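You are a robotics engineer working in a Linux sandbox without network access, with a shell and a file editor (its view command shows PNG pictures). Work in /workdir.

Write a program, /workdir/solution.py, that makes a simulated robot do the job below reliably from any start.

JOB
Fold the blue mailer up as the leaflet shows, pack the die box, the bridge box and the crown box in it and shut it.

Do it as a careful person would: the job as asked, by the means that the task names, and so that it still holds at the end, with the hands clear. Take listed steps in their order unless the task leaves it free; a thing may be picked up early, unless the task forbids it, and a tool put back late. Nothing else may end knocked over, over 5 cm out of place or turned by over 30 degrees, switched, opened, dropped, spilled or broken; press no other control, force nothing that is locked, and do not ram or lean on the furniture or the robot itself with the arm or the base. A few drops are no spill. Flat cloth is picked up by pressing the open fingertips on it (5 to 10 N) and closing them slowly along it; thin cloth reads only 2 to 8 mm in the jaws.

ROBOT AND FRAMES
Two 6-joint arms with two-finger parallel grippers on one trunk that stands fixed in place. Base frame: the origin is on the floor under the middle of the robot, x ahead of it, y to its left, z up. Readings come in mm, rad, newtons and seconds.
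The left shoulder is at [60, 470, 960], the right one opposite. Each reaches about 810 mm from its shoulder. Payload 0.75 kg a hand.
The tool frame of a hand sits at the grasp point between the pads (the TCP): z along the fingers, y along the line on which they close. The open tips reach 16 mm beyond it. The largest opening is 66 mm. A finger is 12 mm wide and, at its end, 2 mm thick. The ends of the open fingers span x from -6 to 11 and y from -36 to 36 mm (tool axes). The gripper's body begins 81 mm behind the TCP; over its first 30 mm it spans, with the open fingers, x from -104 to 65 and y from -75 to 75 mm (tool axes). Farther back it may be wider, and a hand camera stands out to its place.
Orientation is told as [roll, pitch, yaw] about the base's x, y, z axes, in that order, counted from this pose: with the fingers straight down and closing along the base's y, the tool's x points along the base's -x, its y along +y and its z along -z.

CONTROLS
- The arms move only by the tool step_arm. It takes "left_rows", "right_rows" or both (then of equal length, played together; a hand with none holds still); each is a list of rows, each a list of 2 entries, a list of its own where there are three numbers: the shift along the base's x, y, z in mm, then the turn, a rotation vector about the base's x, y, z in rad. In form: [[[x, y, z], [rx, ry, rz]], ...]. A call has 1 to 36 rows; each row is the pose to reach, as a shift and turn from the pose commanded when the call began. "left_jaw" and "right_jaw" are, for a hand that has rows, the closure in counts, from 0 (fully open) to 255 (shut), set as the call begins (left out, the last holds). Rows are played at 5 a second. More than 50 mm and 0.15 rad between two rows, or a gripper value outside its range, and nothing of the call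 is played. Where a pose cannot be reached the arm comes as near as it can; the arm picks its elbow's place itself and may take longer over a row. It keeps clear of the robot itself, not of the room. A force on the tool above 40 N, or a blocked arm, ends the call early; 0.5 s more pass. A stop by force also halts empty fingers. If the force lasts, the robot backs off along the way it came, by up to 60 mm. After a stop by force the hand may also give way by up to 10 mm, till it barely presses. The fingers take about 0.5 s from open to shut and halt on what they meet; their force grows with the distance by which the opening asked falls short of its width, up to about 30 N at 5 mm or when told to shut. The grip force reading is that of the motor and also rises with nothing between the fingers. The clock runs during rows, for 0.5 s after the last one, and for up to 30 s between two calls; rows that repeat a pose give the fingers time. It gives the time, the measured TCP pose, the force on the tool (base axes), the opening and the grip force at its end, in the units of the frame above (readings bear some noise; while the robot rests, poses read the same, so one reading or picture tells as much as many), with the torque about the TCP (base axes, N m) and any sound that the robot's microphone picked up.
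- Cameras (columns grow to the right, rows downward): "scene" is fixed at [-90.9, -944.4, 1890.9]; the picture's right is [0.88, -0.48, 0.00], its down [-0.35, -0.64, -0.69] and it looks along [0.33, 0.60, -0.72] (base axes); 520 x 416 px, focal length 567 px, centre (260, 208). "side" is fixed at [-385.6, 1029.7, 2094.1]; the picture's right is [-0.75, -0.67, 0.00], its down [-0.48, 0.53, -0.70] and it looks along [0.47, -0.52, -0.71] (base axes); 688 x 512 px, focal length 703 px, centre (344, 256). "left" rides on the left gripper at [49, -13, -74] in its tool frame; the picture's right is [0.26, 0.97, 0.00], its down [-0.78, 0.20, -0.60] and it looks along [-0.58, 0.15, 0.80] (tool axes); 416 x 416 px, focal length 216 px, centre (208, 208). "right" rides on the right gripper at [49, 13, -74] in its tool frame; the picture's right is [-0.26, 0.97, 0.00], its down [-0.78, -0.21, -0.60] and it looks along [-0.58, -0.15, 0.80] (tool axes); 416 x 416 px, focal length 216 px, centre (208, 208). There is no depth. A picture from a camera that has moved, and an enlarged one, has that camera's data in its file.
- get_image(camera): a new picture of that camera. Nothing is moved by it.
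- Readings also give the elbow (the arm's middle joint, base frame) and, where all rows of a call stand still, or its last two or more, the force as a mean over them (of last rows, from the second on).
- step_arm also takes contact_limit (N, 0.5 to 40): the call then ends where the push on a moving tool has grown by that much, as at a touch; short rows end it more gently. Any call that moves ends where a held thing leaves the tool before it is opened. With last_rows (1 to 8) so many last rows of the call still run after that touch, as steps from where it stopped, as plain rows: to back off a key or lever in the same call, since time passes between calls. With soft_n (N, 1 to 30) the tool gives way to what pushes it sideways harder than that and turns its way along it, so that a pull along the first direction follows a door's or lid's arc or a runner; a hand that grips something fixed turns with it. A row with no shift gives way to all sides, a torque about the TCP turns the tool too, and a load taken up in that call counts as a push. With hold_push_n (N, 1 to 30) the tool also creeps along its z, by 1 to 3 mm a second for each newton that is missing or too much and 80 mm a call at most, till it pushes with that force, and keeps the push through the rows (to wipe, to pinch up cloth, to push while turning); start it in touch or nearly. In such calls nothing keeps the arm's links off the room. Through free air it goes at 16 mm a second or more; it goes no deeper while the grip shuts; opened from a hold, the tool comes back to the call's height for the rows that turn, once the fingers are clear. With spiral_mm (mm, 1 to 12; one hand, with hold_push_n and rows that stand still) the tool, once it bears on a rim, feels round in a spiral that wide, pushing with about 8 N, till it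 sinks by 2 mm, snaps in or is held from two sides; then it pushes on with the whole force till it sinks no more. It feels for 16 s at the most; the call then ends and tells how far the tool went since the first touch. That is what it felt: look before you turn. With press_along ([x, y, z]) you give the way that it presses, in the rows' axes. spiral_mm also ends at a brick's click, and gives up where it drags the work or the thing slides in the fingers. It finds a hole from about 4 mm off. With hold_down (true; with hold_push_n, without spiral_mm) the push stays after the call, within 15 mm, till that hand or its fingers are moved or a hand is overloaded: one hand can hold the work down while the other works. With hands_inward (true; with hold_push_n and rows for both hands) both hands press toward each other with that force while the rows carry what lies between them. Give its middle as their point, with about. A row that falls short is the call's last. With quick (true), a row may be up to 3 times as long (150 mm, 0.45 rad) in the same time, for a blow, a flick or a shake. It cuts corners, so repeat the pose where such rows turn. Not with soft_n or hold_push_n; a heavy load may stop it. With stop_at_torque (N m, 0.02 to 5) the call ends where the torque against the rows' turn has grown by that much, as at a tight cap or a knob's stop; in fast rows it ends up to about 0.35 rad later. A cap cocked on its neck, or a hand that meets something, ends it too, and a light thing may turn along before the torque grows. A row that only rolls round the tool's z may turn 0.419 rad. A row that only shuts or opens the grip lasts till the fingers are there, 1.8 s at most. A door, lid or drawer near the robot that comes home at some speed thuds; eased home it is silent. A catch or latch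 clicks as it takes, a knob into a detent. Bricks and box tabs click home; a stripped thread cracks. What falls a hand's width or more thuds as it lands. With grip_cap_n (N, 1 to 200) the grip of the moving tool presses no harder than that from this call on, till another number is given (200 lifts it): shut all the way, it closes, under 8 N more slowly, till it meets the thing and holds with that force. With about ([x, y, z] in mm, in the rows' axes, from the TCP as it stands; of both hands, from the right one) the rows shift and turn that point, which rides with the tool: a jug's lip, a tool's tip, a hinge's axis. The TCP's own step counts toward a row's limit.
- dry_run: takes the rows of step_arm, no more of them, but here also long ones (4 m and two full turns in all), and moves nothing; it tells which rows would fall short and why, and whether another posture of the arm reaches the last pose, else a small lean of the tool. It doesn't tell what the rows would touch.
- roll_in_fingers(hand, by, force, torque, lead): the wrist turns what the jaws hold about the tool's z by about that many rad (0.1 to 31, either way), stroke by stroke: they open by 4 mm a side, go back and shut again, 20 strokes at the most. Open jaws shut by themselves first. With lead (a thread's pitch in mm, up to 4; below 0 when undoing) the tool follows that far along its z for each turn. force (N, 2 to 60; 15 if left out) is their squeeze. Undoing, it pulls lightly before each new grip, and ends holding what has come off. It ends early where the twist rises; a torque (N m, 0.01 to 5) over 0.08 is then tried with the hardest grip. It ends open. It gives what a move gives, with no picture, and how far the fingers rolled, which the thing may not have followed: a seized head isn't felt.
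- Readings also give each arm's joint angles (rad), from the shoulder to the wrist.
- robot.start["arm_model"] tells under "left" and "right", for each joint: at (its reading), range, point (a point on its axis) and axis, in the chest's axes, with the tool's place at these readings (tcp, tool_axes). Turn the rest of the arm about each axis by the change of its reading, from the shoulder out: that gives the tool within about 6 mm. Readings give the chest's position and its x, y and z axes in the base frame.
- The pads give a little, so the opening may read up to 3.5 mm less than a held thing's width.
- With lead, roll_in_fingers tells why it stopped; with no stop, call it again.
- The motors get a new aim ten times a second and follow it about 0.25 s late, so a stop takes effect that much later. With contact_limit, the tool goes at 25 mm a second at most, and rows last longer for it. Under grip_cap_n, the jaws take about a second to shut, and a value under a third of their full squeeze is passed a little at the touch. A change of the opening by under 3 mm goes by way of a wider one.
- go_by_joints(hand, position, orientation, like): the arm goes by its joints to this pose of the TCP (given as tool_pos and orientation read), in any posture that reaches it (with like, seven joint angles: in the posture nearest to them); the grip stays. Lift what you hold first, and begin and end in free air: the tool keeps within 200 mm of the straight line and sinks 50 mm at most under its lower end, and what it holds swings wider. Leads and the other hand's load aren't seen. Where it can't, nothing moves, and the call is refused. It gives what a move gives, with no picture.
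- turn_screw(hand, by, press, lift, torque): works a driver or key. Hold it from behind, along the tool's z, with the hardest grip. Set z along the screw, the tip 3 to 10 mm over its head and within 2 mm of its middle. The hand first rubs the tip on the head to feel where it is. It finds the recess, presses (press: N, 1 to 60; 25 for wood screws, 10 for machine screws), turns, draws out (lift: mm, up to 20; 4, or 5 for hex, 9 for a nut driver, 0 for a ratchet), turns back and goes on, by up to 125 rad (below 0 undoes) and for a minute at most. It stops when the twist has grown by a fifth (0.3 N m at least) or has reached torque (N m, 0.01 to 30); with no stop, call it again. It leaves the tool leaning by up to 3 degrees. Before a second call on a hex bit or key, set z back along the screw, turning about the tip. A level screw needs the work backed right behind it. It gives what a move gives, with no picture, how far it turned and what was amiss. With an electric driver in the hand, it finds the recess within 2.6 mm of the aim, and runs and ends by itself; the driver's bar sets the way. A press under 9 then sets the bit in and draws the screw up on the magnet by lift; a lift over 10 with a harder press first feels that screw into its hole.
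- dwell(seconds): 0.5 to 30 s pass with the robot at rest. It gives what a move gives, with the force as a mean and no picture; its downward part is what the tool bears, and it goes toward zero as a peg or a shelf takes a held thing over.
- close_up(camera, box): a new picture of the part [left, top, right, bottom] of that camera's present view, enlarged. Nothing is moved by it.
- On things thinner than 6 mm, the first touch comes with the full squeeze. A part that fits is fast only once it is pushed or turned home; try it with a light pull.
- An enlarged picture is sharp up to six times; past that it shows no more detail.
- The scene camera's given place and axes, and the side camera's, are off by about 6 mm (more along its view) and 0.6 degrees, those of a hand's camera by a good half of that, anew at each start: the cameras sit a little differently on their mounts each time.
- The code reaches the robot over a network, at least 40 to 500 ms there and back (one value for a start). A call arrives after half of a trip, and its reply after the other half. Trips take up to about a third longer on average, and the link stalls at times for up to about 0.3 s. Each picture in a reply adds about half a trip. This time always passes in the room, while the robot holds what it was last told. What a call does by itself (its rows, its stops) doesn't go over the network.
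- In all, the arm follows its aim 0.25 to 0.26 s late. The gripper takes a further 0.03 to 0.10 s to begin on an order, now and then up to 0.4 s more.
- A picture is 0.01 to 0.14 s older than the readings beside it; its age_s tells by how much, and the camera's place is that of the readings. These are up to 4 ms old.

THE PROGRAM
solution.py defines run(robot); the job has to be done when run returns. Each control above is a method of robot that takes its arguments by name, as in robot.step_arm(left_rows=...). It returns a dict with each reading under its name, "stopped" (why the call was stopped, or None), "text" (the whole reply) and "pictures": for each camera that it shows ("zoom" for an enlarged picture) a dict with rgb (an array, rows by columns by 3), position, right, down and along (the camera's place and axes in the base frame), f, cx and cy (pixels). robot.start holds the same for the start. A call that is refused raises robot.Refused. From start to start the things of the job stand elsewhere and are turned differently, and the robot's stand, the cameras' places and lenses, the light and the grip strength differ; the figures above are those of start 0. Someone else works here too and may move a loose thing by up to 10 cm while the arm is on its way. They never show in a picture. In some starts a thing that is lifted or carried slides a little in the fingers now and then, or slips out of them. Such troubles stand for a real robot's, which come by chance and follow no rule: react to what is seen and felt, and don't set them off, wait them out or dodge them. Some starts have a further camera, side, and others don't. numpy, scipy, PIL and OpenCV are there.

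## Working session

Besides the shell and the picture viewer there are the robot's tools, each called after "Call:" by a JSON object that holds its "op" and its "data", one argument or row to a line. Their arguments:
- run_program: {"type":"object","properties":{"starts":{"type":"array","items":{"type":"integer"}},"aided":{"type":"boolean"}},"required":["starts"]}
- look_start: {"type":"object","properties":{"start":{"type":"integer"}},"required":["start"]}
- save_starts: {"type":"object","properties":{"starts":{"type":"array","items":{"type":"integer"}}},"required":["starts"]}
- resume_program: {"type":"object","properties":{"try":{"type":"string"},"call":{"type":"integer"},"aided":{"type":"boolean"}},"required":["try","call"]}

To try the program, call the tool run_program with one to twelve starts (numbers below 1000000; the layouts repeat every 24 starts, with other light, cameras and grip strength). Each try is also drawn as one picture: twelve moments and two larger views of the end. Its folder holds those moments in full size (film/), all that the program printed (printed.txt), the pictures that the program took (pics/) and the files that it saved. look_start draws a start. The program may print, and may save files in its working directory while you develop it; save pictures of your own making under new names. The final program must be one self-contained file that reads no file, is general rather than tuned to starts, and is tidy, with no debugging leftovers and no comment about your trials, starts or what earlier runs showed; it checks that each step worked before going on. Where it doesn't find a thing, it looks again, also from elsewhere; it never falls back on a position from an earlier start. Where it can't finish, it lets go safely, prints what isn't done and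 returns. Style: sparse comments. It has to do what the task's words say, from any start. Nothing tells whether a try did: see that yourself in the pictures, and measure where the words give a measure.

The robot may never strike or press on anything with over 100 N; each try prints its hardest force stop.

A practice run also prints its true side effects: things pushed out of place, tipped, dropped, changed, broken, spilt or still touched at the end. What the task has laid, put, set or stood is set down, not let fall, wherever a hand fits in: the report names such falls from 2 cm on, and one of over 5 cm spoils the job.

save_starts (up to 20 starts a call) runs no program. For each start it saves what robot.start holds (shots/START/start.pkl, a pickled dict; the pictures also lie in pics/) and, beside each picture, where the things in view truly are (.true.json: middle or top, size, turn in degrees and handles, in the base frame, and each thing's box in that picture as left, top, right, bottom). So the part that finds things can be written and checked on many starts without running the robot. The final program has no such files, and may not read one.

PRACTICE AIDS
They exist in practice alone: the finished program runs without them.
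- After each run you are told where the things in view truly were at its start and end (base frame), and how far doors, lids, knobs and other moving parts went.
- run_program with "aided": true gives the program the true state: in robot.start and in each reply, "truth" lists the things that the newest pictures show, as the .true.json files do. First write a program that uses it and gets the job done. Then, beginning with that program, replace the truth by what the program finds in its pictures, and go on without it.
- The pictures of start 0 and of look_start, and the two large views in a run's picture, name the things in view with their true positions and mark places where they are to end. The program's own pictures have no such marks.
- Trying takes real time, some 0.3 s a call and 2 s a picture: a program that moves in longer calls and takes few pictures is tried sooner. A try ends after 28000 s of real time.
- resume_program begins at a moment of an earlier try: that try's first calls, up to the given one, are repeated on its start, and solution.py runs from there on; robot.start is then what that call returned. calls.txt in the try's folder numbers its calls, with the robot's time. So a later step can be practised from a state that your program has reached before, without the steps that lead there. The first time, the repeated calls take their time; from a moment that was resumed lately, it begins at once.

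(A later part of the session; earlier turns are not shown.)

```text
truly, at the start (base frame, mm): blue mailer middle [378.0, 133.0, 741.0], turned -71.0 degrees; die box middle [531.0, -130.0, 755.0], turned -53.0 degrees; blue mailer inside top [382.0, 134.0, 743.0], turned -71.0 degrees; bridge box middle [458.0, -174.0, 754.0], turned -59.0 degrees; crown box middle [390.0, -216.0, 754.0], turned -65.0 degrees; blue mailer front wall middle [295.0, 104.0, 741.0], turned to 0.0 degrees (shut 90.0, open 0.0); dispatch board middle [463.0, -171.0, 742.0], turned -59.0 degrees; blue mailer right front ear middle [332.0, 0.0, 741.0], turned to -0.0 degrees (shut 90.0, open 0.0); blue mailer left front ear middle [259.0, 208.0, 741.0], turned to -0.0 degrees (shut 90.0, open 0.0); blue mailer right inner wall middle [442.0, -48.0, 741.0], turned to 0.0 degrees (shut 90.0, open 0.0); blue mailer right wall top middle [430.0, -15.0, 741.0], turned to 0.0 degrees (shut 90.0, open 0.0); blue mailer right outer wall middle [418.0, 19.0, 741.0], turned to -0.0 degrees (shut 90.0, open 0.0); blue mailer left outer wall middle [338.0, 247.0, 741.0], turned to -0.0 degrees (shut 90.0, open 0.0); blue mailer left wall top middle [327.0, 281.0, 741.0], turned to 0.0 degrees (shut 90.0, open 0.0); blue mailer back wall middle [463.0, 162.0, 741.0], turned to -0.0 degrees (shut 90.0, open 0.0); blue mailer left inner wall middle [315.0, 314.0, 741.0], turned to 0.0 degrees (shut 90.0, open 0.0)
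truly, at the end (base frame, mm): blue mailer middle [353.0, 135.0, 741.0], turned -83.0 degrees; die box middle [367.0, 171.0, 753.0], turned 95.0 degrees; bridge box middle [329.0, 102.0, 752.0], turned 96.0 degrees; folded teal shirt middle [479.0, 593.0, 769.0], turned -89.0 degrees; folded teal shirt middle [486.0, 596.0, 749.0], turned -91.0 degrees; dispatch board middle [463.0, -171.0, 742.0], turned -59.0 degrees; blue mailer left wall top middle [343.0, 220.0, 807.0], turned to 87.4 degrees (shut 90.0, open 0.0); blue mailer left outer wall middle [342.0, 223.0, 774.0], turned to 89.5 degrees (shut 90.0, open 0.0); blue mailer left back ear middle [377.0, 224.0, 775.0], turned to 89.4 degrees (shut 90.0, open 0.0); blue mailer left inner wall middle [343.0, 216.0, 775.0], turned to 91.9 degrees (shut 90.0, open 0.0); blue mailer left lid wing middle [353.0, 213.0, 780.0], turned to 90.9 degrees (shut 90.0, open 0.0); blue mailer left front ear middle [308.0, 216.0, 775.0], turned to 89.4 degrees (shut 90.0, open 0.0); blue mailer lid middle [361.0, 136.0, 804.0], turned to 98.5 degrees (shut 90.0, open 0.0)
truly, parts that move: blue mailer front wall turns from 90 (shut) to 0 (open) degrees: 0 at the start, 0 to 88.7 on the way, 83.9 at the end; blue mailer right front ear turns from 90 (shut) to 0 (open) degrees: -0 at the start, -134.3 to 157.7 on the way, 89.4 at the end; blue mailer left front ear turns from 90 (shut) to 0 (open) degrees: -0 at the start, -0.9 to 156.9 on the way, 89.4 at the end; blue mailer right inner wall turns from 90 (shut) to 0 (open) degrees: 0 at the start, 0 to 110.2 on the way, 91.6 at the end; blue mailer right wall top turns from 90 (shut) to 0 (open) degrees: 0 at the start, -0.4 to 90.7 on the way, 87.7 at the end; blue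 mailer right outer wall turns from 90 (shut) to 0 (open) degrees: -0 at the start, -0.9 to 90.5 on the way, 89.5 at the end; blue mailer left outer wall turns from 90 (shut) to 0 (open) degrees: -0 at the start, -0.3 to 90.6 on the way, 89.5 at the end; blue mailer left wall top turns from 90 (shut) to 0 (open) degrees: 0 at the start, -0.8 to 88.7 on the way, 87.4 at the end
raise the left back ear
could not raise the left back ear: a move was cut short: stopped in row 10 (left hand): the held thing left the tool; the commanded pose is now the measured one
fold the left back ear
bring the blank into place
raise the left inner wall
raise the left inner wall
raise the front wall
raise the front wall
fold the front wall
fold the left front ear
prop the front wall on its right ear
move the blank between the hands
fold the back wall
take the back wall into the right hand
fold the left outer wall
stand the back wall up
fold the left wall top
lock the left side
press the left side home
let go of the mailer
steady the mailer from the left
fold the right back ear
fold the right front ear
fold the right side
draw the mailer to the right hand
lock the right side
press the right side home
let go of the mailer
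pack the die box
pack the bridge box
pack the crown box
bring the mailer into place for the lid
steady the mailer from the left
fold the tuck flap
fold the right wing
let go of the mailer
steady the mailer from the right
fold the left wing
let go of the mailer
shut the lid
press the lid home
the mailer is folded, packed and shut

start 2405: the program ran to its end; ended at 1042 s after 616 calls; force stops 0; side effects: none; picture: runs/122_start2405/film.png
truly, at the start (base frame, mm): blue mailer middle [389.0, 149.0, 741.0], turned -81.0 degrees; die box middle [626.0, -119.0, 755.0], turned -50.0 degrees; blue mailer inside top [393.0, 149.0, 743.0], turned -81.0 degrees; bridge box middle [556.0, -167.0, 754.0], turned -56.0 degrees; crown box middle [490.0, -212.0, 754.0], turned -62.0 degrees; blue mailer right inner wall middle [417.0, -41.0, 741.0], turned to 0.0 degrees (shut 90.0, open 0.0); blue mailer front wall middle [301.0, 136.0, 741.0], turned to 0.0 degrees (shut 90.0, open 0.0); blue mailer back wall middle [477.0, 162.0, 741.0], turned to -0.0 degrees (shut 90.0, open 0.0); blue mailer left outer wall middle [371.0, 269.0, 741.0], turned to -0.0 degrees (shut 90.0, open 0.0); blue mailer right wall top middle [412.0, -6.0, 741.0], turned to 0.0 degrees (shut 90.0, open 0.0); blue mailer left front ear middle [286.0, 245.0, 741.0], turned to -0.0 degrees (shut 90.0, open 0.0); blue mailer left back ear middle [459.0, 271.0, 741.0], turned to 0.0 degrees (shut 90.0, open 0.0); blue mailer right outer wall middle [407.0, 29.0, 741.0], turned to -0.0 degrees (shut 90.0, open 0.0); dispatch board middle [560.0, -164.0, 742.0], turned -56.0 degrees; blue mailer left wall top middle [366.0, 304.0, 741.0], turned to 0.0 degrees (shut 90.0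, open 0.0); blue mailer right front ear middle [318.0, 27.0, 741.0], turned to -0.0 degrees (shut 90.0, open 0.0)
truly, at the end (base frame, mm): blue mailer middle [360.0, 129.0, 741.0], turned -85.0 degrees; die box middle [378.0, 162.0, 753.0], turned -86.0 degrees; blue mailer inside top [364.0, 130.0, 743.0], turned -85.0 degrees; bridge box middle [333.0, 96.0, 752.0], turned 95.0 degrees; crown box middle [385.0, 101.0, 752.0], turned 2.0 degrees; folded teal shirt middle [529.0, 643.0, 769.0], turned -89.0 degrees; folded teal shirt middle [536.0, 646.0, 749.0], turned -91.0 degrees; blue mailer left wall top middle [352.0, 214.0, 807.0], turned to 87.5 degrees (shut 90.0, open 0.0); blue mailer left outer wall middle [352.0, 217.0, 774.0], turned to 89.5 degrees (shut 90.0, open 0.0); blue mailer left back ear middle [387.0, 217.0, 775.0], turned to 89.4 degrees (shut 90.0, open 0.0); dispatch board middle [560.0, -164.0, 742.0], turned -56.0 degrees; blue mailer left inner wall middle [352.0, 210.0, 775.0], turned to 91.9 degrees (shut 90.0, open 0.0); blue mailer left front ear middle [317.0, 211.0, 775.0], turned to 89.4 degrees (shut 90.0, open 0.0); blue mailer left lid wing middle [362.0, 207.0, 780.0], turned to 90.4 degrees (shut 90.0, open 0.0); blue mailer lid middle [368.0, 130.0, 804.0], turned to 98.5 degrees (shut 90.0, open 0.0)
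truly, parts that move: blue mailer right inner wall turns from 90 (shut) to 0 (open) degrees: 0 at the start, 0 to 109.6 on the way, 91.2 at the end; blue mailer front wall turns from 90 (shut) to 0 (open) degrees: 0 at the start, 0 to 89.1 on the way, 83.9 at the end; blue mailer back wall turns from 90 (shut) to 0 (open) degrees: -0 at the start, -0.3 to 88.6 on the way, 83.9 at the end; blue mailer left outer wall turns from 90 (shut) to 0 (open) degrees: -0 at the start, -0.2 to 90.8 on the way, 89.5 at the end; blue mailer right wall top turns from 90 (shut) to 0 (open) degrees: 0 at the start, -0.9 to 90.8 on the way, 88.2 at the end; blue mailer left front ear turns from 90 (shut) to 0 (open) degrees: -0 at the start, -1.2 to 157.6 on the way, 89.4 at the end; blue mailer left back ear turns from 90 (shut) to 0 (open) degrees: 0 at the start, 0 to 101.8 on the way, 89.4 at the end; blue mailer right outer wall turns from 90 (shut) to 0 (open) degrees: -0 at the start, -1.7 to 91.5 on the way, 89.5 at the end
raise the left back ear
fold the left back ear
raise the left inner wall
raise the left inner wall
bring the blank into place
raise the front wall
fold the front wall
fold the left front ear
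prop the front wall on its right ear
move the blank between the hands
fold the back wall
take the back wall into the right hand
fold the left outer wall
stand the back wall up
fold the left wall top
lock the left side
press the left side home
let go of the mailer
steady the mailer from the left
fold the right back ear
fold the right front ear
fold the right side
draw the mailer to the right hand
lock the right side
lock the right side
press the right side home
let go of the mailer
pack the die box
pack the bridge box
pack the crown box
bring the mailer into place for the lid
steady the mailer from the left
fold the tuck flap
fold the right wing
let go of the mailer
steady the mailer from the right
fold the left wing
let go of the mailer
shut the lid
press the lid home
the mailer is folded, packed and shut

start 2406: the program ran to its end; ended at 1297 s after 794 calls; force stops 0; side effects: none; picture: runs/122_start2406/film.png
truly, at the start (base frame, mm): blue mailer middle [414.0, 211.0, 741.0], turned -67.0 degrees; die box middle [568.0, -33.0, 755.0], turned 41.0 degrees; blue mailer inside top [418.0, 213.0, 743.0], turned -67.0 degrees; bridge box middle [616.0, -103.0, 754.0], turned 34.0 degrees; crown box middle [661.0, -169.0, 754.0], turned 28.0 degrees; blue mailer front wall middle [332.0, 177.0, 741.0], turned to 0.0 degrees (shut 90.0, open 0.0); blue mailer right front ear middle [376.0, 76.0, 741.0], turned to -0.0 degrees (shut 90.0, open 0.0); blue mailer right outer wall middle [461.0, 100.0, 741.0], turned to -0.0 degrees (shut 90.0, open 0.0); blue mailer left front ear middle [291.0, 279.0, 741.0], turned to -0.0 degrees (shut 90.0, open 0.0); blue mailer back wall middle [496.0, 246.0, 741.0], turned to -0.0 degrees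 (shut 90.0, open 0.0); blue mailer right wall top middle [475.0, 67.0, 741.0], turned to 0.0 degrees (shut 90.0, open 0.0); blue mailer left outer wall middle [367.0, 323.0, 741.0], turned to -0.0 degrees (shut 90.0, open 0.0); blue mailer right back ear middle [538.0, 144.0, 741.0], turned to 0.0 degrees (shut 90.0, open 0.0); blue mailer right inner wall middle [489.0, 34.0, 741.0], turned to 0.0 degrees (shut 90.0, open 0.0); blue mailer left wall top middle [353.0, 356.0, 741.0], turned to 0.0 degrees (shut 90.0, open 0.0); blue mailer left back ear middle [452.0, 347.0, 741.0], turned to 0.0 degrees (shut 90.0, open 0.0)
truly, at the end (base frame, mm): blue mailer middle [358.0, 126.0, 741.0], turned -82.0 degrees; die box middle [371.0, 161.0, 753.0], turned -83.0 degrees; blue mailer inside top [362.0, 127.0, 743.0], turned -82.0 degrees; bridge box middle [337.0, 92.0, 752.0], turned 98.0 degrees; crown box middle [390.0, 99.0, 752.0], turned 7.0 degrees; folded teal shirt middle [528.0, 643.0, 769.0], turned -89.0 degrees; folded teal shirt middle [535.0, 646.0, 749.0], turned -91.0 degrees; blue mailer left wall top middle [346.0, 210.0, 807.0], turned to 85.7 degrees (shut 90.0, open 0.0); blue mailer left outer wall middle [346.0, 214.0, 774.0], turned to 89.5 degrees (shut 90.0, open 0.0); blue mailer left back ear middle [381.0, 215.0, 775.0], turned to 89.4 degrees (shut 90.0, open 0.0); blue mailer left inner wall middle [347.0, 207.0, 775.0], turned to 93.6 degrees (shut 90.0, open 0.0); blue mailer left lid wing middle [357.0, 203.0, 780.0], turned to 90.9 degrees (shut 90.0, open 0.0); blue mailer left front ear middle [312.0, 205.0, 775.0], turned to 89.4 degrees (shut 90.0, open 0.0); blue mailer lid middle [367.0, 127.0, 804.0], turned to 98.6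 degrees (shut 90.0, open 0.0)
truly, parts that move: blue mailer front wall turns from 90 (shut) to 0 (open) degrees: 0 at the start, 0 to 88.8 on the way, 83.8 at the end; blue mailer right front ear turns from 90 (shut) to 0 (open) degrees: -0 at the start, -134.3 to 161.4 on the way, 89.4 at the end; blue mailer right outer wall turns from 90 (shut) to 0 (open) degrees: -0 at the start, -1.8 to 90.8 on the way, 89.5 at the end; blue mailer left front ear turns from 90 (shut) to 0 (open) degrees: -0 at the start, -1.1 to 157.3 on the way, 89.4 at the end; blue mailer back wall turns from 90 (shut) to 0 (open) degrees: -0 at the start, -0.2 to 89.1 on the way, 83.8 at the end; blue mailer right wall top turns from 90 (shut) to 0 (open) degrees: 0 at the start, -0.9 to 89.6 on the way, 86.6 at the end; blue mailer left outer wall turns from 90 (shut) to 0 (open) degrees: -0 at the start, -0.1 to 91.1 on the way, 89.5 at the end; blue mailer right back ear turns from 90 (shut) to 0 (open) degrees: 0 at the start, 0 to 172 on the way, 89.4 at the end
push the board aside
push the board aside
push the board aside
raise the left back ear
fold the left back ear
bring the blank into place
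raise the left inner wall
raise the left inner wall
bring the blank into place
raise the front wall
could not raise the front wall: a move was cut short: stopped in row 10 (left hand): the held thing left the tool; the commanded pose is now the measured one
fold the front wall
bring the blank into place
fold the left front ear
prop the front wall on its right ear
move the blank between the hands
fold the back wall
take the back wall into the right hand
take the back wall into the right hand
fold the left outer wall
stand the back wall up
fold the left wall top
lock the left side
press the left side home
let go of the mailer
steady the mailer from the left
fold the right back ear
fold the right front ear
fold the right side
draw the mailer to the right hand
lock the right side
could not lock the right side: a move was cut short: stopped in row 4 (right hand): the held thing left the tool; the commanded pose is now the measured one
lock the right side
press the right side home
let go of the mailer
pack the die box
pack the bridge box
pack the crown box
bring the mailer into place for the lid
steady the mailer from the left
fold the tuck flap
fold the right wing
let go of the mailer
steady the mailer from the right
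fold the left wing
let go of the mailer
shut the lid
press the lid home
push the board back
push the board back
the mailer is folded, packed and shut

start 2407: the program ran to its end; ended at 995 s after 649 calls; force stops 0; side effects: none; picture: runs/122_start2407/film.png
truly, at the start (base frame, mm): blue mailer middle [403.0, 244.0, 741.0], turned -104.0 degrees; die box middle [592.0, -89.0, 755.0], turned -93.0 degrees; blue mailer inside top [407.0, 243.0, 743.0], turned -104.0 degrees; bridge box middle [508.0, -76.0, 754.0], turned -99.0 degrees; crown box middle [429.0, -64.0, 754.0], turned -105.0 degrees; blue mailer front wall middle [317.0, 265.0, 741.0], turned to 0.0 degrees (shut 90.0, open 0.0); blue mailer right outer wall middle [374.0, 126.0, 741.0], turned to -0.0 degrees (shut 90.0, open 0.0); blue mailer right front ear middle [291.0, 158.0, 741.0], turned to -0.0 degrees (shut 90.0, open 0.0); blue mailer right wall top middle [365.0, 92.0, 741.0], turned to 0.0 degrees (shut 90.0, open 0.0); blue mailer back wall middle [489.0, 223.0, 741.0], turned to -0.0 degrees (shut 90.0, open 0.0); blue mailer right back ear middle [461.0, 116.0, 741.0], turned to 0.0 degrees (shut 90.0, open 0.0); blue mailer right inner wall middle [357.0, 57.0, 741.0], turned to 0.0 degrees (shut 90.0, open 0.0); blue mailer left front ear middle [344.0, 372.0, 741.0], turned to -0.0 degrees (shut 90.0, open 0.0); blue mailer left outer wall middle [432.0, 361.0, 741.0], turned to -0.0 degrees (shut 90.0, open 0.0); blue mailer left back ear middle [514.0, 330.0, 741.0], turned to 0.0 degrees (shut 90.0, open 0.0); blue mailer left wall top middle [440.0, 396.0, 741.0], turned to 0.0 degrees (shut 90.0, open 0.0)
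truly, at the end (base frame, mm): blue mailer middle [363.0, 128.0, 741.0], turned -84.0 degrees; die box middle [371.0, 163.0, 753.0], turned -84.0 degrees; blue mailer inside top [366.0, 128.0, 743.0], turned -84.0 degrees; bridge box middle [340.0, 94.0, 752.0], turned -85.0 degrees; crown box middle [387.0, 100.0, 752.0], turned -85.0 degrees; folded teal shirt middle [529.0, 693.0, 769.0], turned -89.0 degrees; folded teal shirt middle [536.0, 696.0, 749.0], turned -91.0 degrees; blue mailer left wall top middle [354.0, 212.0, 807.0], turned to 85.0 degrees (shut 90.0, open 0.0); blue mailer left outer wall middle [354.0, 216.0, 774.0], turned to 89.5 degrees (shut 90.0, open 0.0); blue mailer left back ear middle [389.0, 216.0, 775.0], turned to 89.4 degrees (shut 90.0, open 0.0); blue mailer left inner wall middle [354.0, 209.0, 775.0], turned to 94.4 degrees (shut 90.0, open 0.0); blue mailer left lid wing middle [364.0, 205.0, 780.0], turned to 90.5 degrees (shut 90.0, open 0.0); blue mailer left front ear middle [319.0, 209.0, 775.0], turned to 89.4 degrees (shut 90.0, open 0.0); dispatch board middle [519.0, -82.0, 742.0], turned -94.0 degrees; blue mailer lid middle [371.0, 128.0, 804.0], turned to 98.6 degrees (shut 90.0, open 0.0)
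truly, parts that move: blue mailer front wall turns from 90 (shut) to 0 (open) degrees: 0 at the start, 0 to 90.2 on the way, 83.8 at the end; blue mailer right outer wall turns from 90 (shut) to 0 (open) degrees: -0 at the start, -1.4 to 90.4 on the way, 89.5 at the end; blue mailer right front ear turns from 90 (shut) to 0 (open) degrees: -0 at the start, -133.7 to 160.3 on the way, 89.4 at the end; blue mailer right wall top turns from 90 (shut) to 0 (open) degrees: 0 at the start, -0.7 to 89.6 on the way, 86.8 at the end; blue mailer back wall turns from 90 (shut) to 0 (open) degrees: -0 at the start, -0.4 to 89.3 on the way, 83.8 at the end; blue mailer right back ear turns from 90 (shut) to 0 (open) degrees: 0 at the start, 0 to 172 on the way, 89.4 at the end; blue mailer right inner wall turns from 90 (shut) to 0 (open) degrees: 0 at the start, 0 to 112.5 on the way, 92.5 at the end; blue mailer left front ear turns from 90 (shut) to 0 (open) degrees: -0 at the start, -1.3 to 157.2 on the way, 89.4 at the end
push the board aside
raise the left back ear
fold the left back ear
bring the blank into place
raise the left inner wall
raise the left inner wall
bring the blank into place
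raise the front wall
raise the front wall
fold the front wall
bring the blank into place
fold the left front ear
prop the front wall on its right ear
move the blank between the hands
fold the back wall
take the back wall into the right hand
fold the left outer wall
stand the back wall up
fold the left wall top
lock the left side
press the left side home
let go of the mailer
steady the mailer from the left
fold the right back ear
fold the right front ear
fold the right side
draw the mailer to the right hand
lock the right side
press the right side home
let go of the mailer
pack the die box
pack the bridge box
pack the crown box
bring the mailer into place for the lid
steady the mailer from the left
fold the tuck flap
fold the right wing
let go of the mailer
steady the mailer from the right
fold the left wing
let go of the mailer
shut the lid
press the lid home
push the board back
the mailer is folded, packed and shut

start 2408: the program ran to its end; ended at 1227 s after 586 calls; force stops 0; side effects: none; picture: runs/122_start2408/film.png
truly, at the start (base frame, mm): blue mailer middle [359.0, 112.0, 741.0], turned -79.0 degrees; die box middle [586.0, -234.0, 755.0], turned -56.0 degrees; blue mailer inside top [362.0, 113.0, 743.0], turned -79.0 degrees; bridge box middle [511.0, -273.0, 754.0], turned -63.0 degrees; crown box middle [440.0, -310.0, 754.0], turned -69.0 degrees; dispatch board middle [515.0, -271.0, 742.0], turned -62.0 degrees; blue mailer front wall middle [272.0, 95.0, 741.0], turned to 0.0 degrees (shut 90.0, open 0.0); blue mailer back wall middle [446.0, 129.0, 741.0], turned to -0.0 degrees (shut 90.0, open 0.0); blue mailer right outer wall middle [382.0, -7.0, 741.0], turned to -0.0 degrees (shut 90.0, open 0.0);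 blue mailer right front ear middle [294.0, -13.0, 741.0], turned to -0.0 degrees (shut 90.0, open 0.0); blue mailer left outer wall middle [335.0, 231.0, 741.0], turned to -0.0 degrees (shut 90.0, open 0.0); blue mailer left front ear middle [251.0, 203.0, 741.0], turned to -0.0 degrees (shut 90.0, open 0.0); blue mailer right back ear middle [466.0, 21.0, 741.0], turned to 0.0 degrees (shut 90.0, open 0.0); blue mailer right wall top middle [389.0, -42.0, 741.0], turned to 0.0 degrees (shut 90.0, open 0.0); blue mailer left back ear middle [423.0, 237.0, 741.0], turned to 0.0 degrees (shut 90.0, open 0.0); blue mailer left wall top middle [328.0, 266.0, 741.0], turned to 0.0 degrees (shut 90.0, open 0.0)
truly, at the end (base frame, mm): blue mailer middle [352.0, 120.0, 741.0], turned -82.0 degrees; blue mailer inside top [356.0, 120.0, 743.0], turned -82.0 degrees; bridge box middle [327.0, 90.0, 752.0], turned 97.0 degrees; crown box middle [381.0, 95.0, 752.0], turned 5.0 degrees; folded teal shirt middle [479.0, 543.0, 769.0], turned -89.0 degrees; folded teal shirt middle [486.0, 546.0, 749.0], turned -91.0 degrees; dispatch board middle [515.0, -271.0, 742.0], turned -62.0 degrees; blue mailer left wall top middle [340.0, 204.0, 807.0], turned to 86.4 degrees (shut 90.0, open 0.0); blue mailer left back ear middle [374.0, 209.0, 775.0], turned to 89.4 degrees (shut 90.0, open 0.0); blue mailer left outer wall middle [339.0, 208.0, 774.0], turned to 89.5 degrees (shut 90.0, open 0.0); blue mailer left inner wall middle [340.0, 200.0, 775.0], turned to 92.9 degrees (shut 90.0, open 0.0); blue mailer left lid wing middle [350.0, 197.0, 780.0], turned to 92.0 degrees (shut 90.0, open 0.0); blue mailer left front ear middle [305.0, 199.0, 775.0], turned to 89.4 degrees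 (shut 90.0, open 0.0); blue mailer lid middle [360.0, 121.0, 804.0], turned to 98.3 degrees (shut 90.0, open 0.0)
truly, parts that move: blue mailer front wall turns from 90 (shut) to 0 (open) degrees: 0 at the start, 0 to 89.2 on the way, 84 at the end; blue mailer back wall turns from 90 (shut) to 0 (open) degrees: -0 at the start, -0.2 to 88.9 on the way, 84.1 at the end; blue mailer right outer wall turns from 90 (shut) to 0 (open) degrees: -0 at the start, -1.2 to 91.2 on the way, 89.5 at the end; blue mailer right front ear turns from 90 (shut) to 0 (open) degrees: -0 at the start, -135 to 161.3 on the way, 89.4 at the end; blue mailer left outer wall turns from 90 (shut) to 0 (open) degrees: -0 at the start, -0.1 to 90.6 on the way, 89.5 at the end; blue mailer left front ear turns from 90 (shut) to 0 (open) degrees: -0 at the start, -0.9 to 157.3 on the way, 89.4 at the end; blue mailer right back ear turns from 90 (shut) to 0 (open) degrees: 0 at the start, 0 to 169.6 on the way, 89.4 at the end; blue mailer right wall top turns from 90 (shut) to 0 (open) degrees: 0 at the start, -0.6 to 90 on the way, 89.2 at the end
raise the left back ear
fold the left back ear
bring the blank into place
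raise the left inner wall
raise the left inner wall
raise the front wall
raise the front wall
fold the front wall
fold the left front ear
prop the front wall on its right ear
move the blank between the hands
fold the back wall
take the back wall into the right hand
fold the left outer wall
stand the back wall up
fold the left wall top
lock the left side
press the left side home
let go of the mailer
steady the mailer from the left
fold the right back ear
fold the right front ear
fold the right side
draw the mailer to the right hand
lock the right side
press the right side home
let go of the mailer
pack the die box
pack the bridge box
pack the crown box
bring the mailer into place for the lid
steady the mailer from the left
fold the tuck flap
fold the right wing
let go of the mailer
steady the mailer from the right
fold the left wing
let go of the mailer
shut the lid
press the lid home
the mailer is folded, packed and shut

start 2409: the program ran to its end; ended at 958 s after 589 calls; force stops 1, the hardest at 40 N; side effects: none; picture: runs/122_start2409/film.png
truly, at the start (base frame, mm): blue mailer middle [364.0, 79.0, 741.0], turned -64.0 degrees; die box middle [528.0, -155.0, 755.0], turned -58.0 degrees; blue mailer inside top [367.0, 81.0, 743.0], turned -64.0 degrees; bridge box middle [452.0, -193.0, 754.0], turned -64.0 degrees; crown box middle [380.0, -228.0, 754.0], turned -70.0 degrees; dispatch board middle [456.0, -190.0, 742.0], turned -64.0 degrees; blue mailer front wall middle [284.0, 41.0, 741.0], turned to 0.0 degrees (shut 90.0, open 0.0); blue mailer back wall middle [444.0, 118.0, 741.0], turned to -0.0 degrees (shut 90.0, open 0.0); blue mailer left outer wall middle [311.0, 188.0, 741.0], turned to -0.0 degrees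 (shut 90.0, open 0.0); blue mailer right outer wall middle [417.0, -29.0, 741.0], turned to -0.0 degrees (shut 90.0, open 0.0); blue mailer left front ear middle [237.0, 140.0, 741.0], turned to -0.0 degrees (shut 90.0, open 0.0); blue mailer right inner wall middle [448.0, -93.0, 741.0], turned to 0.0 degrees (shut 90.0, open 0.0); blue mailer right front ear middle [333.0, -58.0, 741.0], turned to -0.0 degrees (shut 90.0, open 0.0); blue mailer left back ear middle [394.0, 217.0, 741.0], turned to 0.0 degrees (shut 90.0, open 0.0); blue mailer right back ear middle [491.0, 19.0, 741.0], turned to 0.0 degrees (shut 90.0, open 0.0); blue mailer left wall top middle [295.0, 220.0, 741.0], turned to 0.0 degrees (shut 90.0, open 0.0)
truly, at the end (base frame, mm): blue mailer middle [364.0, 124.0, 741.0], turned -83.0 degrees; die box middle [379.0, 163.0, 753.0], turned 94.0 degrees; blue mailer inside top [368.0, 125.0, 743.0], turned -83.0 degrees; bridge box middle [342.0, 92.0, 752.0], turned -82.0 degrees; crown box middle [391.0, 99.0, 752.0], turned -83.0 degrees; folded teal shirt middle [479.0, 543.0, 769.0], turned -89.0 degrees; folded teal shirt middle [486.0, 546.0, 749.0], turned -91.0 degrees; dispatch board middle [459.0, -199.0, 742.0], turned -63.0 degrees; blue mailer left wall top middle [353.0, 209.0, 807.0], turned to 86.8 degrees (shut 90.0, open 0.0); blue mailer left back ear middle [388.0, 213.0, 775.0], turned to 89.4 degrees (shut 90.0, open 0.0); blue mailer left outer wall middle [353.0, 212.0, 774.0], turned to 89.5 degrees (shut 90.0, open 0.0); blue mailer left inner wall middle [354.0, 205.0, 775.0], turned to 92.5 degrees (shut 90.0, open 0.0); blue mailer left lid wing middle [364.0, 202.0, 780.0], turned to 90.0 degrees (shut 90.0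, open 0.0); blue mailer left front ear middle [319.0, 204.0, 775.0], turned to 89.4 degrees (shut 90.0, open 0.0); blue mailer lid middle [373.0, 125.0, 804.0], turned to 98.5 degrees (shut 90.0, open 0.0)
truly, parts that move: blue mailer front wall turns from 90 (shut) to 0 (open) degrees: 0 at the start, 0 to 88.5 on the way, 83.9 at the end; blue mailer back wall turns from 90 (shut) to 0 (open) degrees: -0 at the start, -0.1 to 88 on the way, 83.9 at the end; blue mailer left outer wall turns from 90 (shut) to 0 (open) degrees: -0 at the start, -0.2 to 90.6 on the way, 89.5 at the end; blue mailer right outer wall turns from 90 (shut) to 0 (open) degrees: -0 at the start, -1.6 to 90.4 on the way, 89.5 at the end; blue mailer left front ear turns from 90 (shut) to 0 (open) degrees: -0 at the start, -1 to 156.1 on the way, 89.4 at the end; blue mailer right inner wall turns from 90 (shut) to 0 (open) degrees: 0 at the start, 0 to 109.6 on the way, 91.5 at the end; blue mailer right front ear turns from 90 (shut) to 0 (open) degrees: -0 at the start, -134.7 to 161 on the way, 89.4 at the end; blue mailer left back ear turns from 90 (shut) to 0 (open) degrees: 0 at the start, 0 to 97.5 on the way, 89.4 at the end
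raise the left back ear
could not raise the left back ear: a move was cut short: stopped in row 2 (left hand): the force on the tool passed its limit at 40 N (the readings are from after the stop); the commanded pose is now the measured one
raise the left back ear
fold the left back ear
bring the blank into place
raise the left inner wall
raise the left inner wall
raise the front wall
fold the front wall
fold the left front ear
prop the front wall on its right ear
move the blank between the hands
fold the back wall
take the back wall into the right hand
fold the left outer wall
stand the back wall up
fold the left wall top
lock the left side
press the left side home
let go of the mailer
steady the mailer from the left
fold the right back ear
fold the right front ear
fold the right side
draw the mailer to the right hand
lock the right side
lock the right side
press the right side home
let go of the mailer
pack the die box
pack the bridge box
pack the crown box
bring the mailer into place for the lid
steady the mailer from the left
fold the tuck flap
fold the right wing
let go of the mailer
steady the mailer from the right
fold the left wing
let go of the mailer
shut the lid
press the lid home
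the mailer is folded, packed and shut

start 2410: the program ran to its end; ended at 1083 s after 657 calls; force stops 0; side effects: none; picture: runs/122_start2410/film.png
truly, at the start (base frame, mm): blue mailer middle [368.0, 187.0, 741.0], turned -85.0 degrees; die box middle [488.0, -231.0, 755.0], turned 112.0 degrees; blue mailer inside top [372.0, 188.0, 743.0], turned -85.0 degrees; bridge box middle [570.0, -208.0, 754.0], turned 106.0 degrees; crown box middle [647.0, -185.0, 754.0], turned 100.0 degrees; blue mailer right inner wall middle [383.0, -4.0, 741.0], turned to 0.0 degrees (shut 90.0, open 0.0); blue mailer right front ear middle [289.0, 71.0, 741.0], turned to -0.0 degrees (shut 90.0, open 0.0); blue mailer right wall top middle [380.0, 31.0, 741.0], turned to 0.0 degrees (shut 90.0, open 0.0); blue mailer front wall middle [279.0, 180.0, 741.0], turned to 0.0 degrees (shut 90.0, open 0.0); blue mailer right outer wall middle [377.0, 67.0, 741.0], turned to -0.0 degrees (shut 90.0, open 0.0); blue mailer right back ear middle [464.0, 85.0, 741.0], turned to 0.0 degrees (shut 90.0, open 0.0); dispatch board middle [565.0, -209.0, 742.0], turned 106.0 degrees; blue mailer left front ear middle [271.0, 290.0, 741.0], turned to -0.0 degrees (shut 90.0, open 0.0); blue mailer back wall middle [456.0, 194.0, 741.0], turned to -0.0 degrees (shut 90.0, open 0.0); blue mailer left outer wall middle [358.0, 308.0, 741.0], turned to -0.0 degrees (shut 90.0, open 0.0); blue mailer left wall top middle [355.0, 344.0, 741.0], turned to 0.0 degrees (shut 90.0, open 0.0)
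truly, at the end (base frame, mm): blue mailer middle [360.0, 124.0, 741.0], turned -84.0 degrees; die box middle [377.0, 166.0, 753.0], turned -90.0 degrees; blue mailer inside top [364.0, 125.0, 743.0], turned -84.0 degrees; crown box middle [386.0, 102.0, 752.0], turned 95.0 degrees; folded teal shirt middle [479.0, 593.0, 769.0], turned -89.0 degrees; folded teal shirt middle [486.0, 596.0, 749.0], turned -91.0 degrees; dispatch board middle [565.0, -209.0, 742.0], turned 106.0 degrees; blue mailer left wall top middle [352.0, 209.0, 807.0], turned to 82.1 degrees (shut 90.0, open 0.0); blue mailer left outer wall middle [352.0, 212.0, 774.0], turned to 89.6 degrees (shut 90.0, open 0.0); blue mailer left back ear middle [387.0, 212.0, 775.0], turned to 89.5 degrees (shut 90.0, open 0.0); blue mailer left inner wall middle [352.0, 205.0, 775.0], turned to 97.2 degrees (shut 90.0, open 0.0); blue mailer left front ear middle [317.0, 206.0, 775.0], turned to 89.5 degrees (shut 90.0, open 0.0); blue mailer left lid wing middle [362.0, 202.0, 780.0], turned to 90.5 degrees (shut 90.0, open 0.0); blue mailer lid middle [369.0, 125.0, 804.0], turned to 98.6 degrees (shut 90.0, open 0.0)
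truly, parts that move: blue mailer right inner wall turns from 90 (shut) to 0 (open) degrees: 0 at the start, -0.1 to 109.4 on the way, 92.9 at the end; blue mailer right front ear turns from 90 (shut) to 0 (open) degrees: -0 at the start, -134.8 to 161.1 on the way, 89.4 at the end; blue mailer right wall top turns from 90 (shut) to 0 (open) degrees: 0 at the start, -0.9 to 88.8 on the way, 86.5 at the end; blue mailer front wall turns from 90 (shut) to 0 (open) degrees: 0 at the start, 0 to 88.9 on the way, 83.8 at the end; blue mailer right outer wall turns from 90 (shut) to 0 (open) degrees: -0 at the start, -1.7 to 91.1 on the way, 89.5 at the end; blue mailer right back ear turns from 90 (shut) to 0 (open) degrees: 0 at the start, -0.9 to 168 on the way, 89.4 at the end; blue mailer left front ear turns from 90 (shut) to 0 (open) degrees: -0 at the start, -1 to 157.4 on the way, 89.5 at the end; blue mailer back wall turns from 90 (shut) to 0 (open) degrees: -0 at the start, -0.2 to 89.4 on the way, 83.7 at the end
raise the left back ear
fold the left back ear
bring the blank into place
raise the left inner wall
raise the left inner wall
raise the front wall
raise the front wall
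raise the front wall
fold the front wall
fold the left front ear
prop the front wall on its right ear
move the blank between the hands
fold the back wall
take the back wall into the right hand
fold the left outer wall
stand the back wall up
fold the left wall top
lock the left side
press the left side home
let go of the mailer
steady the mailer from the left
fold the right back ear
fold the right front ear
fold the right side
draw the mailer to the right hand
lock the right side
press the right side home
let go of the mailer
pack the die box
pack the bridge box
pack the crown box
bring the mailer into place for the lid
steady the mailer from the left
fold the tuck flap
fold the right wing
let go of the mailer
steady the mailer from the right
fold the left wing
let go of the mailer
shut the lid
shut the lid
press the lid home
the mailer is folded, packed and shut

start 2417: the program ran to its end; ended at 1049 s after 670 calls; force stops 2, the hardest at 40 N; side effects: none; picture: runs/122_start2417/film.png
truly, at the start (base frame, mm): blue mailer middle [410.0, 302.0, 741.0], turned -111.0 degrees; die box middle [439.0, -157.0, 755.0], turned 96.0 degrees; blue mailer inside top [414.0, 300.0, 743.0], turned -111.0 degrees; bridge box middle [524.0, -156.0, 754.0], turned 90.0 degrees; crown box middle [604.0, -155.0, 754.0], turned 84.0 degrees; blue mailer front wall middle [327.0, 334.0, 741.0], turned to 0.0 degrees (shut 90.0, open 0.0); blue mailer right outer wall middle [366.0, 189.0, 741.0], turned to -0.0 degrees (shut 90.0, open 0.0); blue mailer right front ear middle [288.0, 231.0, 741.0], turned to -0.0 degrees (shut 90.0, open 0.0); blue mailer back wall middle [493.0, 270.0, 741.0], turned to -0.0 degrees (shut 90.0, open 0.0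); blue mailer right wall top middle [353.0, 156.0, 741.0], turned to 0.0 degrees (shut 90.0, open 0.0); blue mailer right back ear middle [452.0, 168.0, 741.0], turned to 0.0 degrees (shut 90.0, open 0.0); blue mailer left outer wall middle [454.0, 415.0, 741.0], turned to -0.0 degrees (shut 90.0, open 0.0); blue mailer left front ear middle [368.0, 436.0, 741.0], turned to -0.0 degrees (shut 90.0, open 0.0); blue mailer right inner wall middle [340.0, 123.0, 741.0], turned to 0.0 degrees (shut 90.0, open 0.0); blue mailer left back ear middle [531.0, 373.0, 741.0], turned to 0.0 degrees (shut 90.0, open 0.0); dispatch board middle [519.0, -156.0, 742.0], turned 90.0 degrees
truly, at the end (base frame, mm): blue mailer middle [364.0, 130.0, 741.0], turned -84.0 degrees; die box middle [373.0, 169.0, 753.0], turned -85.0 degrees; blue mailer inside top [368.0, 130.0, 743.0], turned -84.0 degrees; bridge box middle [341.0, 98.0, 752.0], turned 96.0 degrees; crown box middle [390.0, 106.0, 752.0], turned 96.0 degrees; folded teal shirt middle [529.0, 693.0, 769.0], turned -89.0 degrees; folded teal shirt middle [536.0, 696.0, 749.0], turned -91.0 degrees; dispatch board middle [519.0, -156.0, 742.0], turned 90.0 degrees; blue mailer left wall top middle [356.0, 215.0, 807.0], turned to 82.0 degrees (shut 90.0, open 0.0); blue mailer left outer wall middle [355.0, 218.0, 774.0], turned to 89.6 degrees (shut 90.0, open 0.0); blue mailer left back ear middle [390.0, 218.0, 775.0], turned to 89.5 degrees (shut 90.0, open 0.0); blue mailer left inner wall middle [356.0, 211.0, 775.0], turned to 97.3 degrees (shut 90.0, open 0.0); blue mailer left front ear middle [321.0, 211.0, 775.0], turned to 89.5 degrees (shut 90.0, open 0.0); blue mailer left lid wing middle [366.0, 207.0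, 780.0], turned to 91.3 degrees (shut 90.0, open 0.0); blue mailer lid middle [373.0, 131.0, 804.0], turned to 98.5 degrees (shut 90.0, open 0.0)
truly, parts that move: blue mailer front wall turns from 90 (shut) to 0 (open) degrees: 0 at the start, 0 to 89.2 on the way, 83.9 at the end; blue mailer right outer wall turns from 90 (shut) to 0 (open) degrees: -0 at the start, -1.5 to 90.6 on the way, 89.5 at the end; blue mailer right front ear turns from 90 (shut) to 0 (open) degrees: -0 at the start, -134.3 to 161.5 on the way, 89.4 at the end; blue mailer back wall turns from 90 (shut) to 0 (open) degrees: -0 at the start, -0.4 to 89.5 on the way, 83.9 at the end; blue mailer right wall top turns from 90 (shut) to 0 (open) degrees: 0 at the start, -0.4 to 88.2 on the way, 88.1 at the end; blue mailer right back ear turns from 90 (shut) to 0 (open) degrees: 0 at the start, -0.1 to 171.4 on the way, 89.4 at the end; blue mailer left outer wall turns from 90 (shut) to 0 (open) degrees: -0 at the start, -0.1 to 90.8 on the way, 89.6 at the end; blue mailer left front ear turns from 90 (shut) to 0 (open) degrees: -0 at the start, -0.7 to 156.4 on the way, 89.5 at the end
push the board aside
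could not push the board aside: the board cannot be pushed
push the board aside
could not push the board aside: the board cannot be pushed
push the board aside
could not push the board aside: the board cannot be pushed
push the board aside
could not push the board aside: the board cannot be pushed
push the board aside
could not push the board aside: the board cannot be pushed
push the board aside
could not push the board aside: the board cannot be pushed
push the board aside
could not push the board aside: the board cannot be pushed
push the board aside
could not push the board aside: the board cannot be pushed
raise the left back ear
fold the left back ear
bring the blank into place
raise the left inner wall
raise the left inner wall
raise the front wall
could not raise the front wall: a move was cut short: stopped in row 4 (left hand): the force on the tool passed its limit at 40 N (the readings are from after the stop); the commanded pose is now the measured one
bring the blank into place
raise the front wall
could not raise the front wall: a move was cut short: stopped in row 8 (left hand): the force on the tool passed its limit at 40 N (the readings are from after the stop); the commanded pose is now the measured one
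raise the front wall
fold the front wall
fold the left front ear
prop the front wall on its right ear
move the blank between the hands
fold the back wall
take the back wall into the right hand
fold the left outer wall
stand the back wall up
fold the left wall top
lock the left side
press the left side home
let go of the mailer
steady the mailer from the left
fold the right back ear
fold the right front ear
fold the right side
draw the mailer to the right hand
lock the right side
press the right side home
let go of the mailer
pack the die box
pack the bridge box
pack the crown box
bring the mailer into place for the lid
steady the mailer from the left
fold the tuck flap
fold the right wing
let go of the mailer
steady the mailer from the right
fold the left wing
let go of the mailer
shut the lid
press the lid home
the mailer is folded, packed and shut

start 2419: the program ran to its end; ended at 1361 s after 831 calls; force stops 0; side effects: none; picture: runs/122_start2419/film.png
truly, at the start (base frame, mm): blue mailer middle [337.0, 310.0, 741.0], turned -66.0 degrees; die box middle [512.0, -88.0, 755.0], turned -116.0 degrees; blue mailer inside top [340.0, 311.0, 743.0], turned -66.0 degrees; bridge box middle [440.0, -42.0, 754.0], turned -123.0 degrees; crown box middle [373.0, 1.0, 754.0], turned -129.0 degrees; dispatch board middle [444.0, -45.0, 742.0], turned -122.0 degrees; blue mailer right front ear middle [302.0, 173.0, 741.0], turned to -0.0 degrees (shut 90.0, open 0.0); blue mailer right inner wall middle [416.0, 135.0, 741.0], turned to 0.0 degrees (shut 90.0, open 0.0); blue mailer right wall top middle [401.0, 167.0, 741.0], turned to 0.0 degrees (shut 90.0, open 0.0); blue mailer back wall middle [418.0, 346.0, 741.0], turned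 to -0.0 degrees (shut 90.0, open 0.0); blue mailer right outer wall middle [387.0, 199.0, 741.0], turned to -0.0 degrees (shut 90.0, open 0.0); blue mailer left back ear middle [371.0, 446.0, 741.0], turned to 0.0 degrees (shut 90.0, open 0.0); blue mailer left outer wall middle [287.0, 420.0, 741.0], turned to -0.0 degrees (shut 90.0, open 0.0); blue mailer right back ear middle [462.0, 245.0, 741.0], turned to 0.0 degrees (shut 90.0, open 0.0); blue mailer lid middle [498.0, 382.0, 741.0], turned to -0.0 degrees (shut 90.0, open 0.0); blue mailer front wall middle [256.0, 273.0, 741.0], turned to 0.0 degrees (shut 90.0, open 0.0)
truly, at the end (base frame, mm): blue mailer middle [356.0, 121.0, 741.0], turned -84.0 degrees; die box middle [375.0, 158.0, 753.0], turned -84.0 degrees; blue mailer inside top [360.0, 121.0, 743.0], turned -84.0 degrees; bridge box middle [333.0, 88.0, 752.0], turned -74.0 degrees; crown box middle [380.0, 95.0, 752.0], turned 5.0 degrees; folded teal shirt middle [479.0, 743.0, 769.0], turned -89.0 degrees; folded teal shirt middle [486.0, 746.0, 749.0], turned -91.0 degrees; blue mailer left wall top middle [347.0, 206.0, 807.0], turned to 86.7 degrees (shut 90.0, open 0.0); blue mailer left outer wall middle [346.0, 209.0, 774.0], turned to 89.5 degrees (shut 90.0, open 0.0); blue mailer left back ear middle [381.0, 209.0, 775.0], turned to 89.4 degrees (shut 90.0, open 0.0); blue mailer left inner wall middle [347.0, 202.0, 775.0], turned to 92.7 degrees (shut 90.0, open 0.0); blue mailer left lid wing middle [357.0, 198.0, 780.0], turned to 90.9 degrees (shut 90.0, open 0.0); blue mailer left front ear middle [312.0, 202.0, 775.0], turned to 89.4 degrees (shut 90.0, open 0.0); dispatch board middle [451.0, -57.0, 742.0], turned -111.0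 degrees; blue mailer lid middle [364.0, 122.0, 804.0], turned to 98.3 degrees (shut 90.0, open 0.0)
truly, parts that move: blue mailer right front ear turns from 90 (shut) to 0 (open) degrees: -0 at the start, -134.8 to 162.1 on the way, 89.4 at the end; blue mailer right inner wall turns from 90 (shut) to 0 (open) degrees: 0 at the start, 0 to 109.4 on the way, 89.5 at the end; blue mailer right wall top turns from 90 (shut) to 0 (open) degrees: 0 at the start, -1 to 90.5 on the way, 89.8 at the end; blue mailer back wall turns from 90 (shut) to 0 (open) degrees: -0 at the start, -0.4 to 89.1 on the way, 84.1 at the end; blue mailer right outer wall turns from 90 (shut) to 0 (open) degrees: -0 at the start, -1.9 to 91.1 on the way, 89.5 at the end; blue mailer left back ear turns from 90 (shut) to 0 (open) degrees: 0 at the start, 0 to 91.8 on the way, 89.4 at the end; blue mailer left outer wall turns from 90 (shut) to 0 (open) degrees: -0 at the start, -0.1 to 90.5 on the way, 89.5 at the end; blue mailer right back ear turns from 90 (shut) to 0 (open) degrees: 0 at the start, 0 to 172 on the way, 89.4 at the end
push the board aside
push the board aside
push the board aside
push the board aside
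push the board aside
raise the left back ear
could not raise the left back ear: a move was cut short: stopped in row 10 (left hand): the held thing left the tool; the commanded pose is now the measured one
fold the left back ear
bring the blank into place
raise the left inner wall
raise the left inner wall
raise the front wall
raise the front wall
fold the front wall
fold the left front ear
bring the blank into place
prop the front wall on its right ear
move the blank between the hands
fold the back wall
take the back wall into the right hand
fold the left outer wall
stand the back wall up
fold the left wall top
lock the left side
press the left side home
let go of the mailer
steady the mailer from the left
fold the right back ear
fold the right front ear
fold the right side
draw the mailer to the right hand
lock the right side
press the right side home
let go of the mailer
pack the die box
pack the bridge box
pack the crown box
bring the mailer into place for the lid
steady the mailer from the left
fold the tuck flap
fold the right wing
let go of the mailer
steady the mailer from the right
fold the left wing
let go of the mailer
shut the lid
press the lid home
push the board back
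push the board back
push the board back
push the board back
push the board back
the mailer is folded, packed and shut

start 2421: the program ran to its end; ended at 1276 s after 817 calls; force stops 0; side effects: none; picture: runs/122_start2421/film.png
truly, at the start (base frame, mm): blue mailer middle [340.0, 311.0, 741.0], turned -115.0 degrees; die box middle [536.0, -99.0, 755.0], turned -171.0 degrees; blue mailer inside top [343.0, 309.0, 743.0], turned -115.0 degrees; bridge box middle [532.0, -14.0, 754.0], turned -178.0 degrees; crown box middle [528.0, 66.0, 754.0], turned 176.0 degrees; blue mailer back wall middle [420.0, 273.0, 741.0], turned to -0.0 degrees (shut 90.0, open 0.0); blue mailer left back ear middle [466.0, 373.0, 741.0], turned to 0.0 degrees (shut 90.0, open 0.0); blue mailer lid middle [499.0, 235.0, 741.0], turned to -0.0 degrees (shut 90.0, open 0.0); blue mailer left outer wall middle [391.0, 420.0, 741.0], turned to -0.0 degrees (shut 90.0, open 0.0); blue mailer left lid wing middle [542.0, 327.0, 741.0], turned to 0.0 degrees (shut 90.0, open 0.0); blue mailer left wall top middle [407.0, 453.0, 741.0], turned to 0.0 degrees (shut 90.0, open 0.0); blue mailer right back ear middle [372.0, 174.0, 741.0], turned to 0.0 degrees (shut 90.0, open 0.0); blue mailer left inner wall middle [422.0, 485.0, 741.0], turned to 0.0 degrees (shut 90.0, open 0.0); blue mailer front wall middle [260.0, 349.0, 741.0], turned to 0.0 degrees (shut 90.0, open 0.0); blue mailer right lid wing middle [456.0, 144.0, 741.0], turned to 0.0 degrees (shut 90.0, open 0.0); blue mailer left front ear middle [308.0, 448.0, 741.0], turned to -0.0 degrees (shut 90.0, open 0.0)
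truly, at the end (base frame, mm): blue mailer middle [356.0, 121.0, 741.0], turned -82.0 degrees; die box middle [369.0, 165.0, 753.0], turned 94.0 degrees; blue mailer inside top [360.0, 121.0, 743.0], turned -82.0 degrees; bridge box middle [331.0, 87.0, 752.0], turned -82.0 degrees; crown box middle [380.0, 97.0, 752.0], turned 96.0 degrees; folded teal shirt middle [479.0, 743.0, 769.0], turned -89.0 degrees; folded teal shirt middle [486.0, 746.0, 749.0], turned -91.0 degrees; blue mailer left wall top middle [344.0, 205.0, 807.0], turned to 86.8 degrees (shut 90.0, open 0.0); blue mailer left back ear middle [379.0, 210.0, 775.0], turned to 89.4 degrees (shut 90.0, open 0.0); blue mailer left outer wall middle [344.0, 208.0, 774.0], turned to 89.5 degrees (shut 90.0, open 0.0); blue mailer left inner wall middle [345.0, 201.0, 775.0], turned to 92.5 degrees (shut 90.0, open 0.0); blue mailer left lid wing middle [354.0, 198.0, 780.0], turned to 90.4 degrees (shut 90.0, open 0.0); blue mailer left front ear middle [310.0, 200.0, 775.0], turned to 89.4 degrees (shut 90.0, open 0.0); blue mailer lid middle [364.0, 122.0, 804.0], turned to 98.3 degrees (shut 90.0, open 0.0)
truly, parts that move: blue mailer back wall turns from 90 (shut) to 0 (open) degrees: -0 at the start, -1.9 to 89.3 on the way, 84.1 at the end; blue mailer left back ear turns from 90 (shut) to 0 (open) degrees: 0 at the start, 0 to 98.7 on the way, 89.4 at the end; blue mailer lid turns from 90 (shut) to 0 (open) degrees: -0 at the start, -8.3 to 98.3 on the way, 98.3 at the end; blue mailer left outer wall turns from 90 (shut) to 0 (open) degrees: -0 at the start, -0.2 to 90.7 on the way, 89.5 at the end; blue mailer left lid wing turns from 90 (shut) to 0 (open) degrees: 0 at the start, 0 to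 172 on the way, 90.4 at the end; blue mailer left wall top turns from 90 (shut) to 0 (open) degrees: 0 at the start, -1 to 89.1 on the way, 86.8 at the end; blue mailer right back ear turns from 90 (shut) to 0 (open) degrees: 0 at the start, -1.9 to 167.6 on the way, 89.4 at the end; blue mailer left inner wall turns from 90 (shut) to 0 (open) degrees: 0 at the start, 0 to 109.2 on the way, 92.5 at the end
push the board aside
push the board aside
push the board aside
push the board aside
raise the left back ear
fold the left back ear
fold the left back ear
bring the blank into place
raise the left inner wall
raise the left inner wall
raise the front wall
raise the front wall
fold the front wall
fold the left front ear
prop the front wall on its right ear
move the blank between the hands
fold the back wall
take the back wall into the right hand
fold the left outer wall
stand the back wall up
fold the left wall top
lock the left side
press the left side home
let go of the mailer
steady the mailer from the left
fold the right back ear
fold the right front ear
fold the right side
could not fold the right side: a move was cut short: stopped in row 4 (right hand): the held thing left the tool; the commanded pose is now the measured one
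fold the right side
draw the mailer to the right hand
lock the right side
press the right side home
let go of the mailer
pack the die box
pack the bridge box
pack the crown box
bring the mailer into place for the lid
steady the mailer from the left
fold the tuck flap
fold the right wing
let go of the mailer
steady the mailer from the right
fold the left wing
let go of the mailer
shut the lid
shut the lid
press the lid home
push the board back
push the board back
push the board back
the mailer is folded, packed and shut
```

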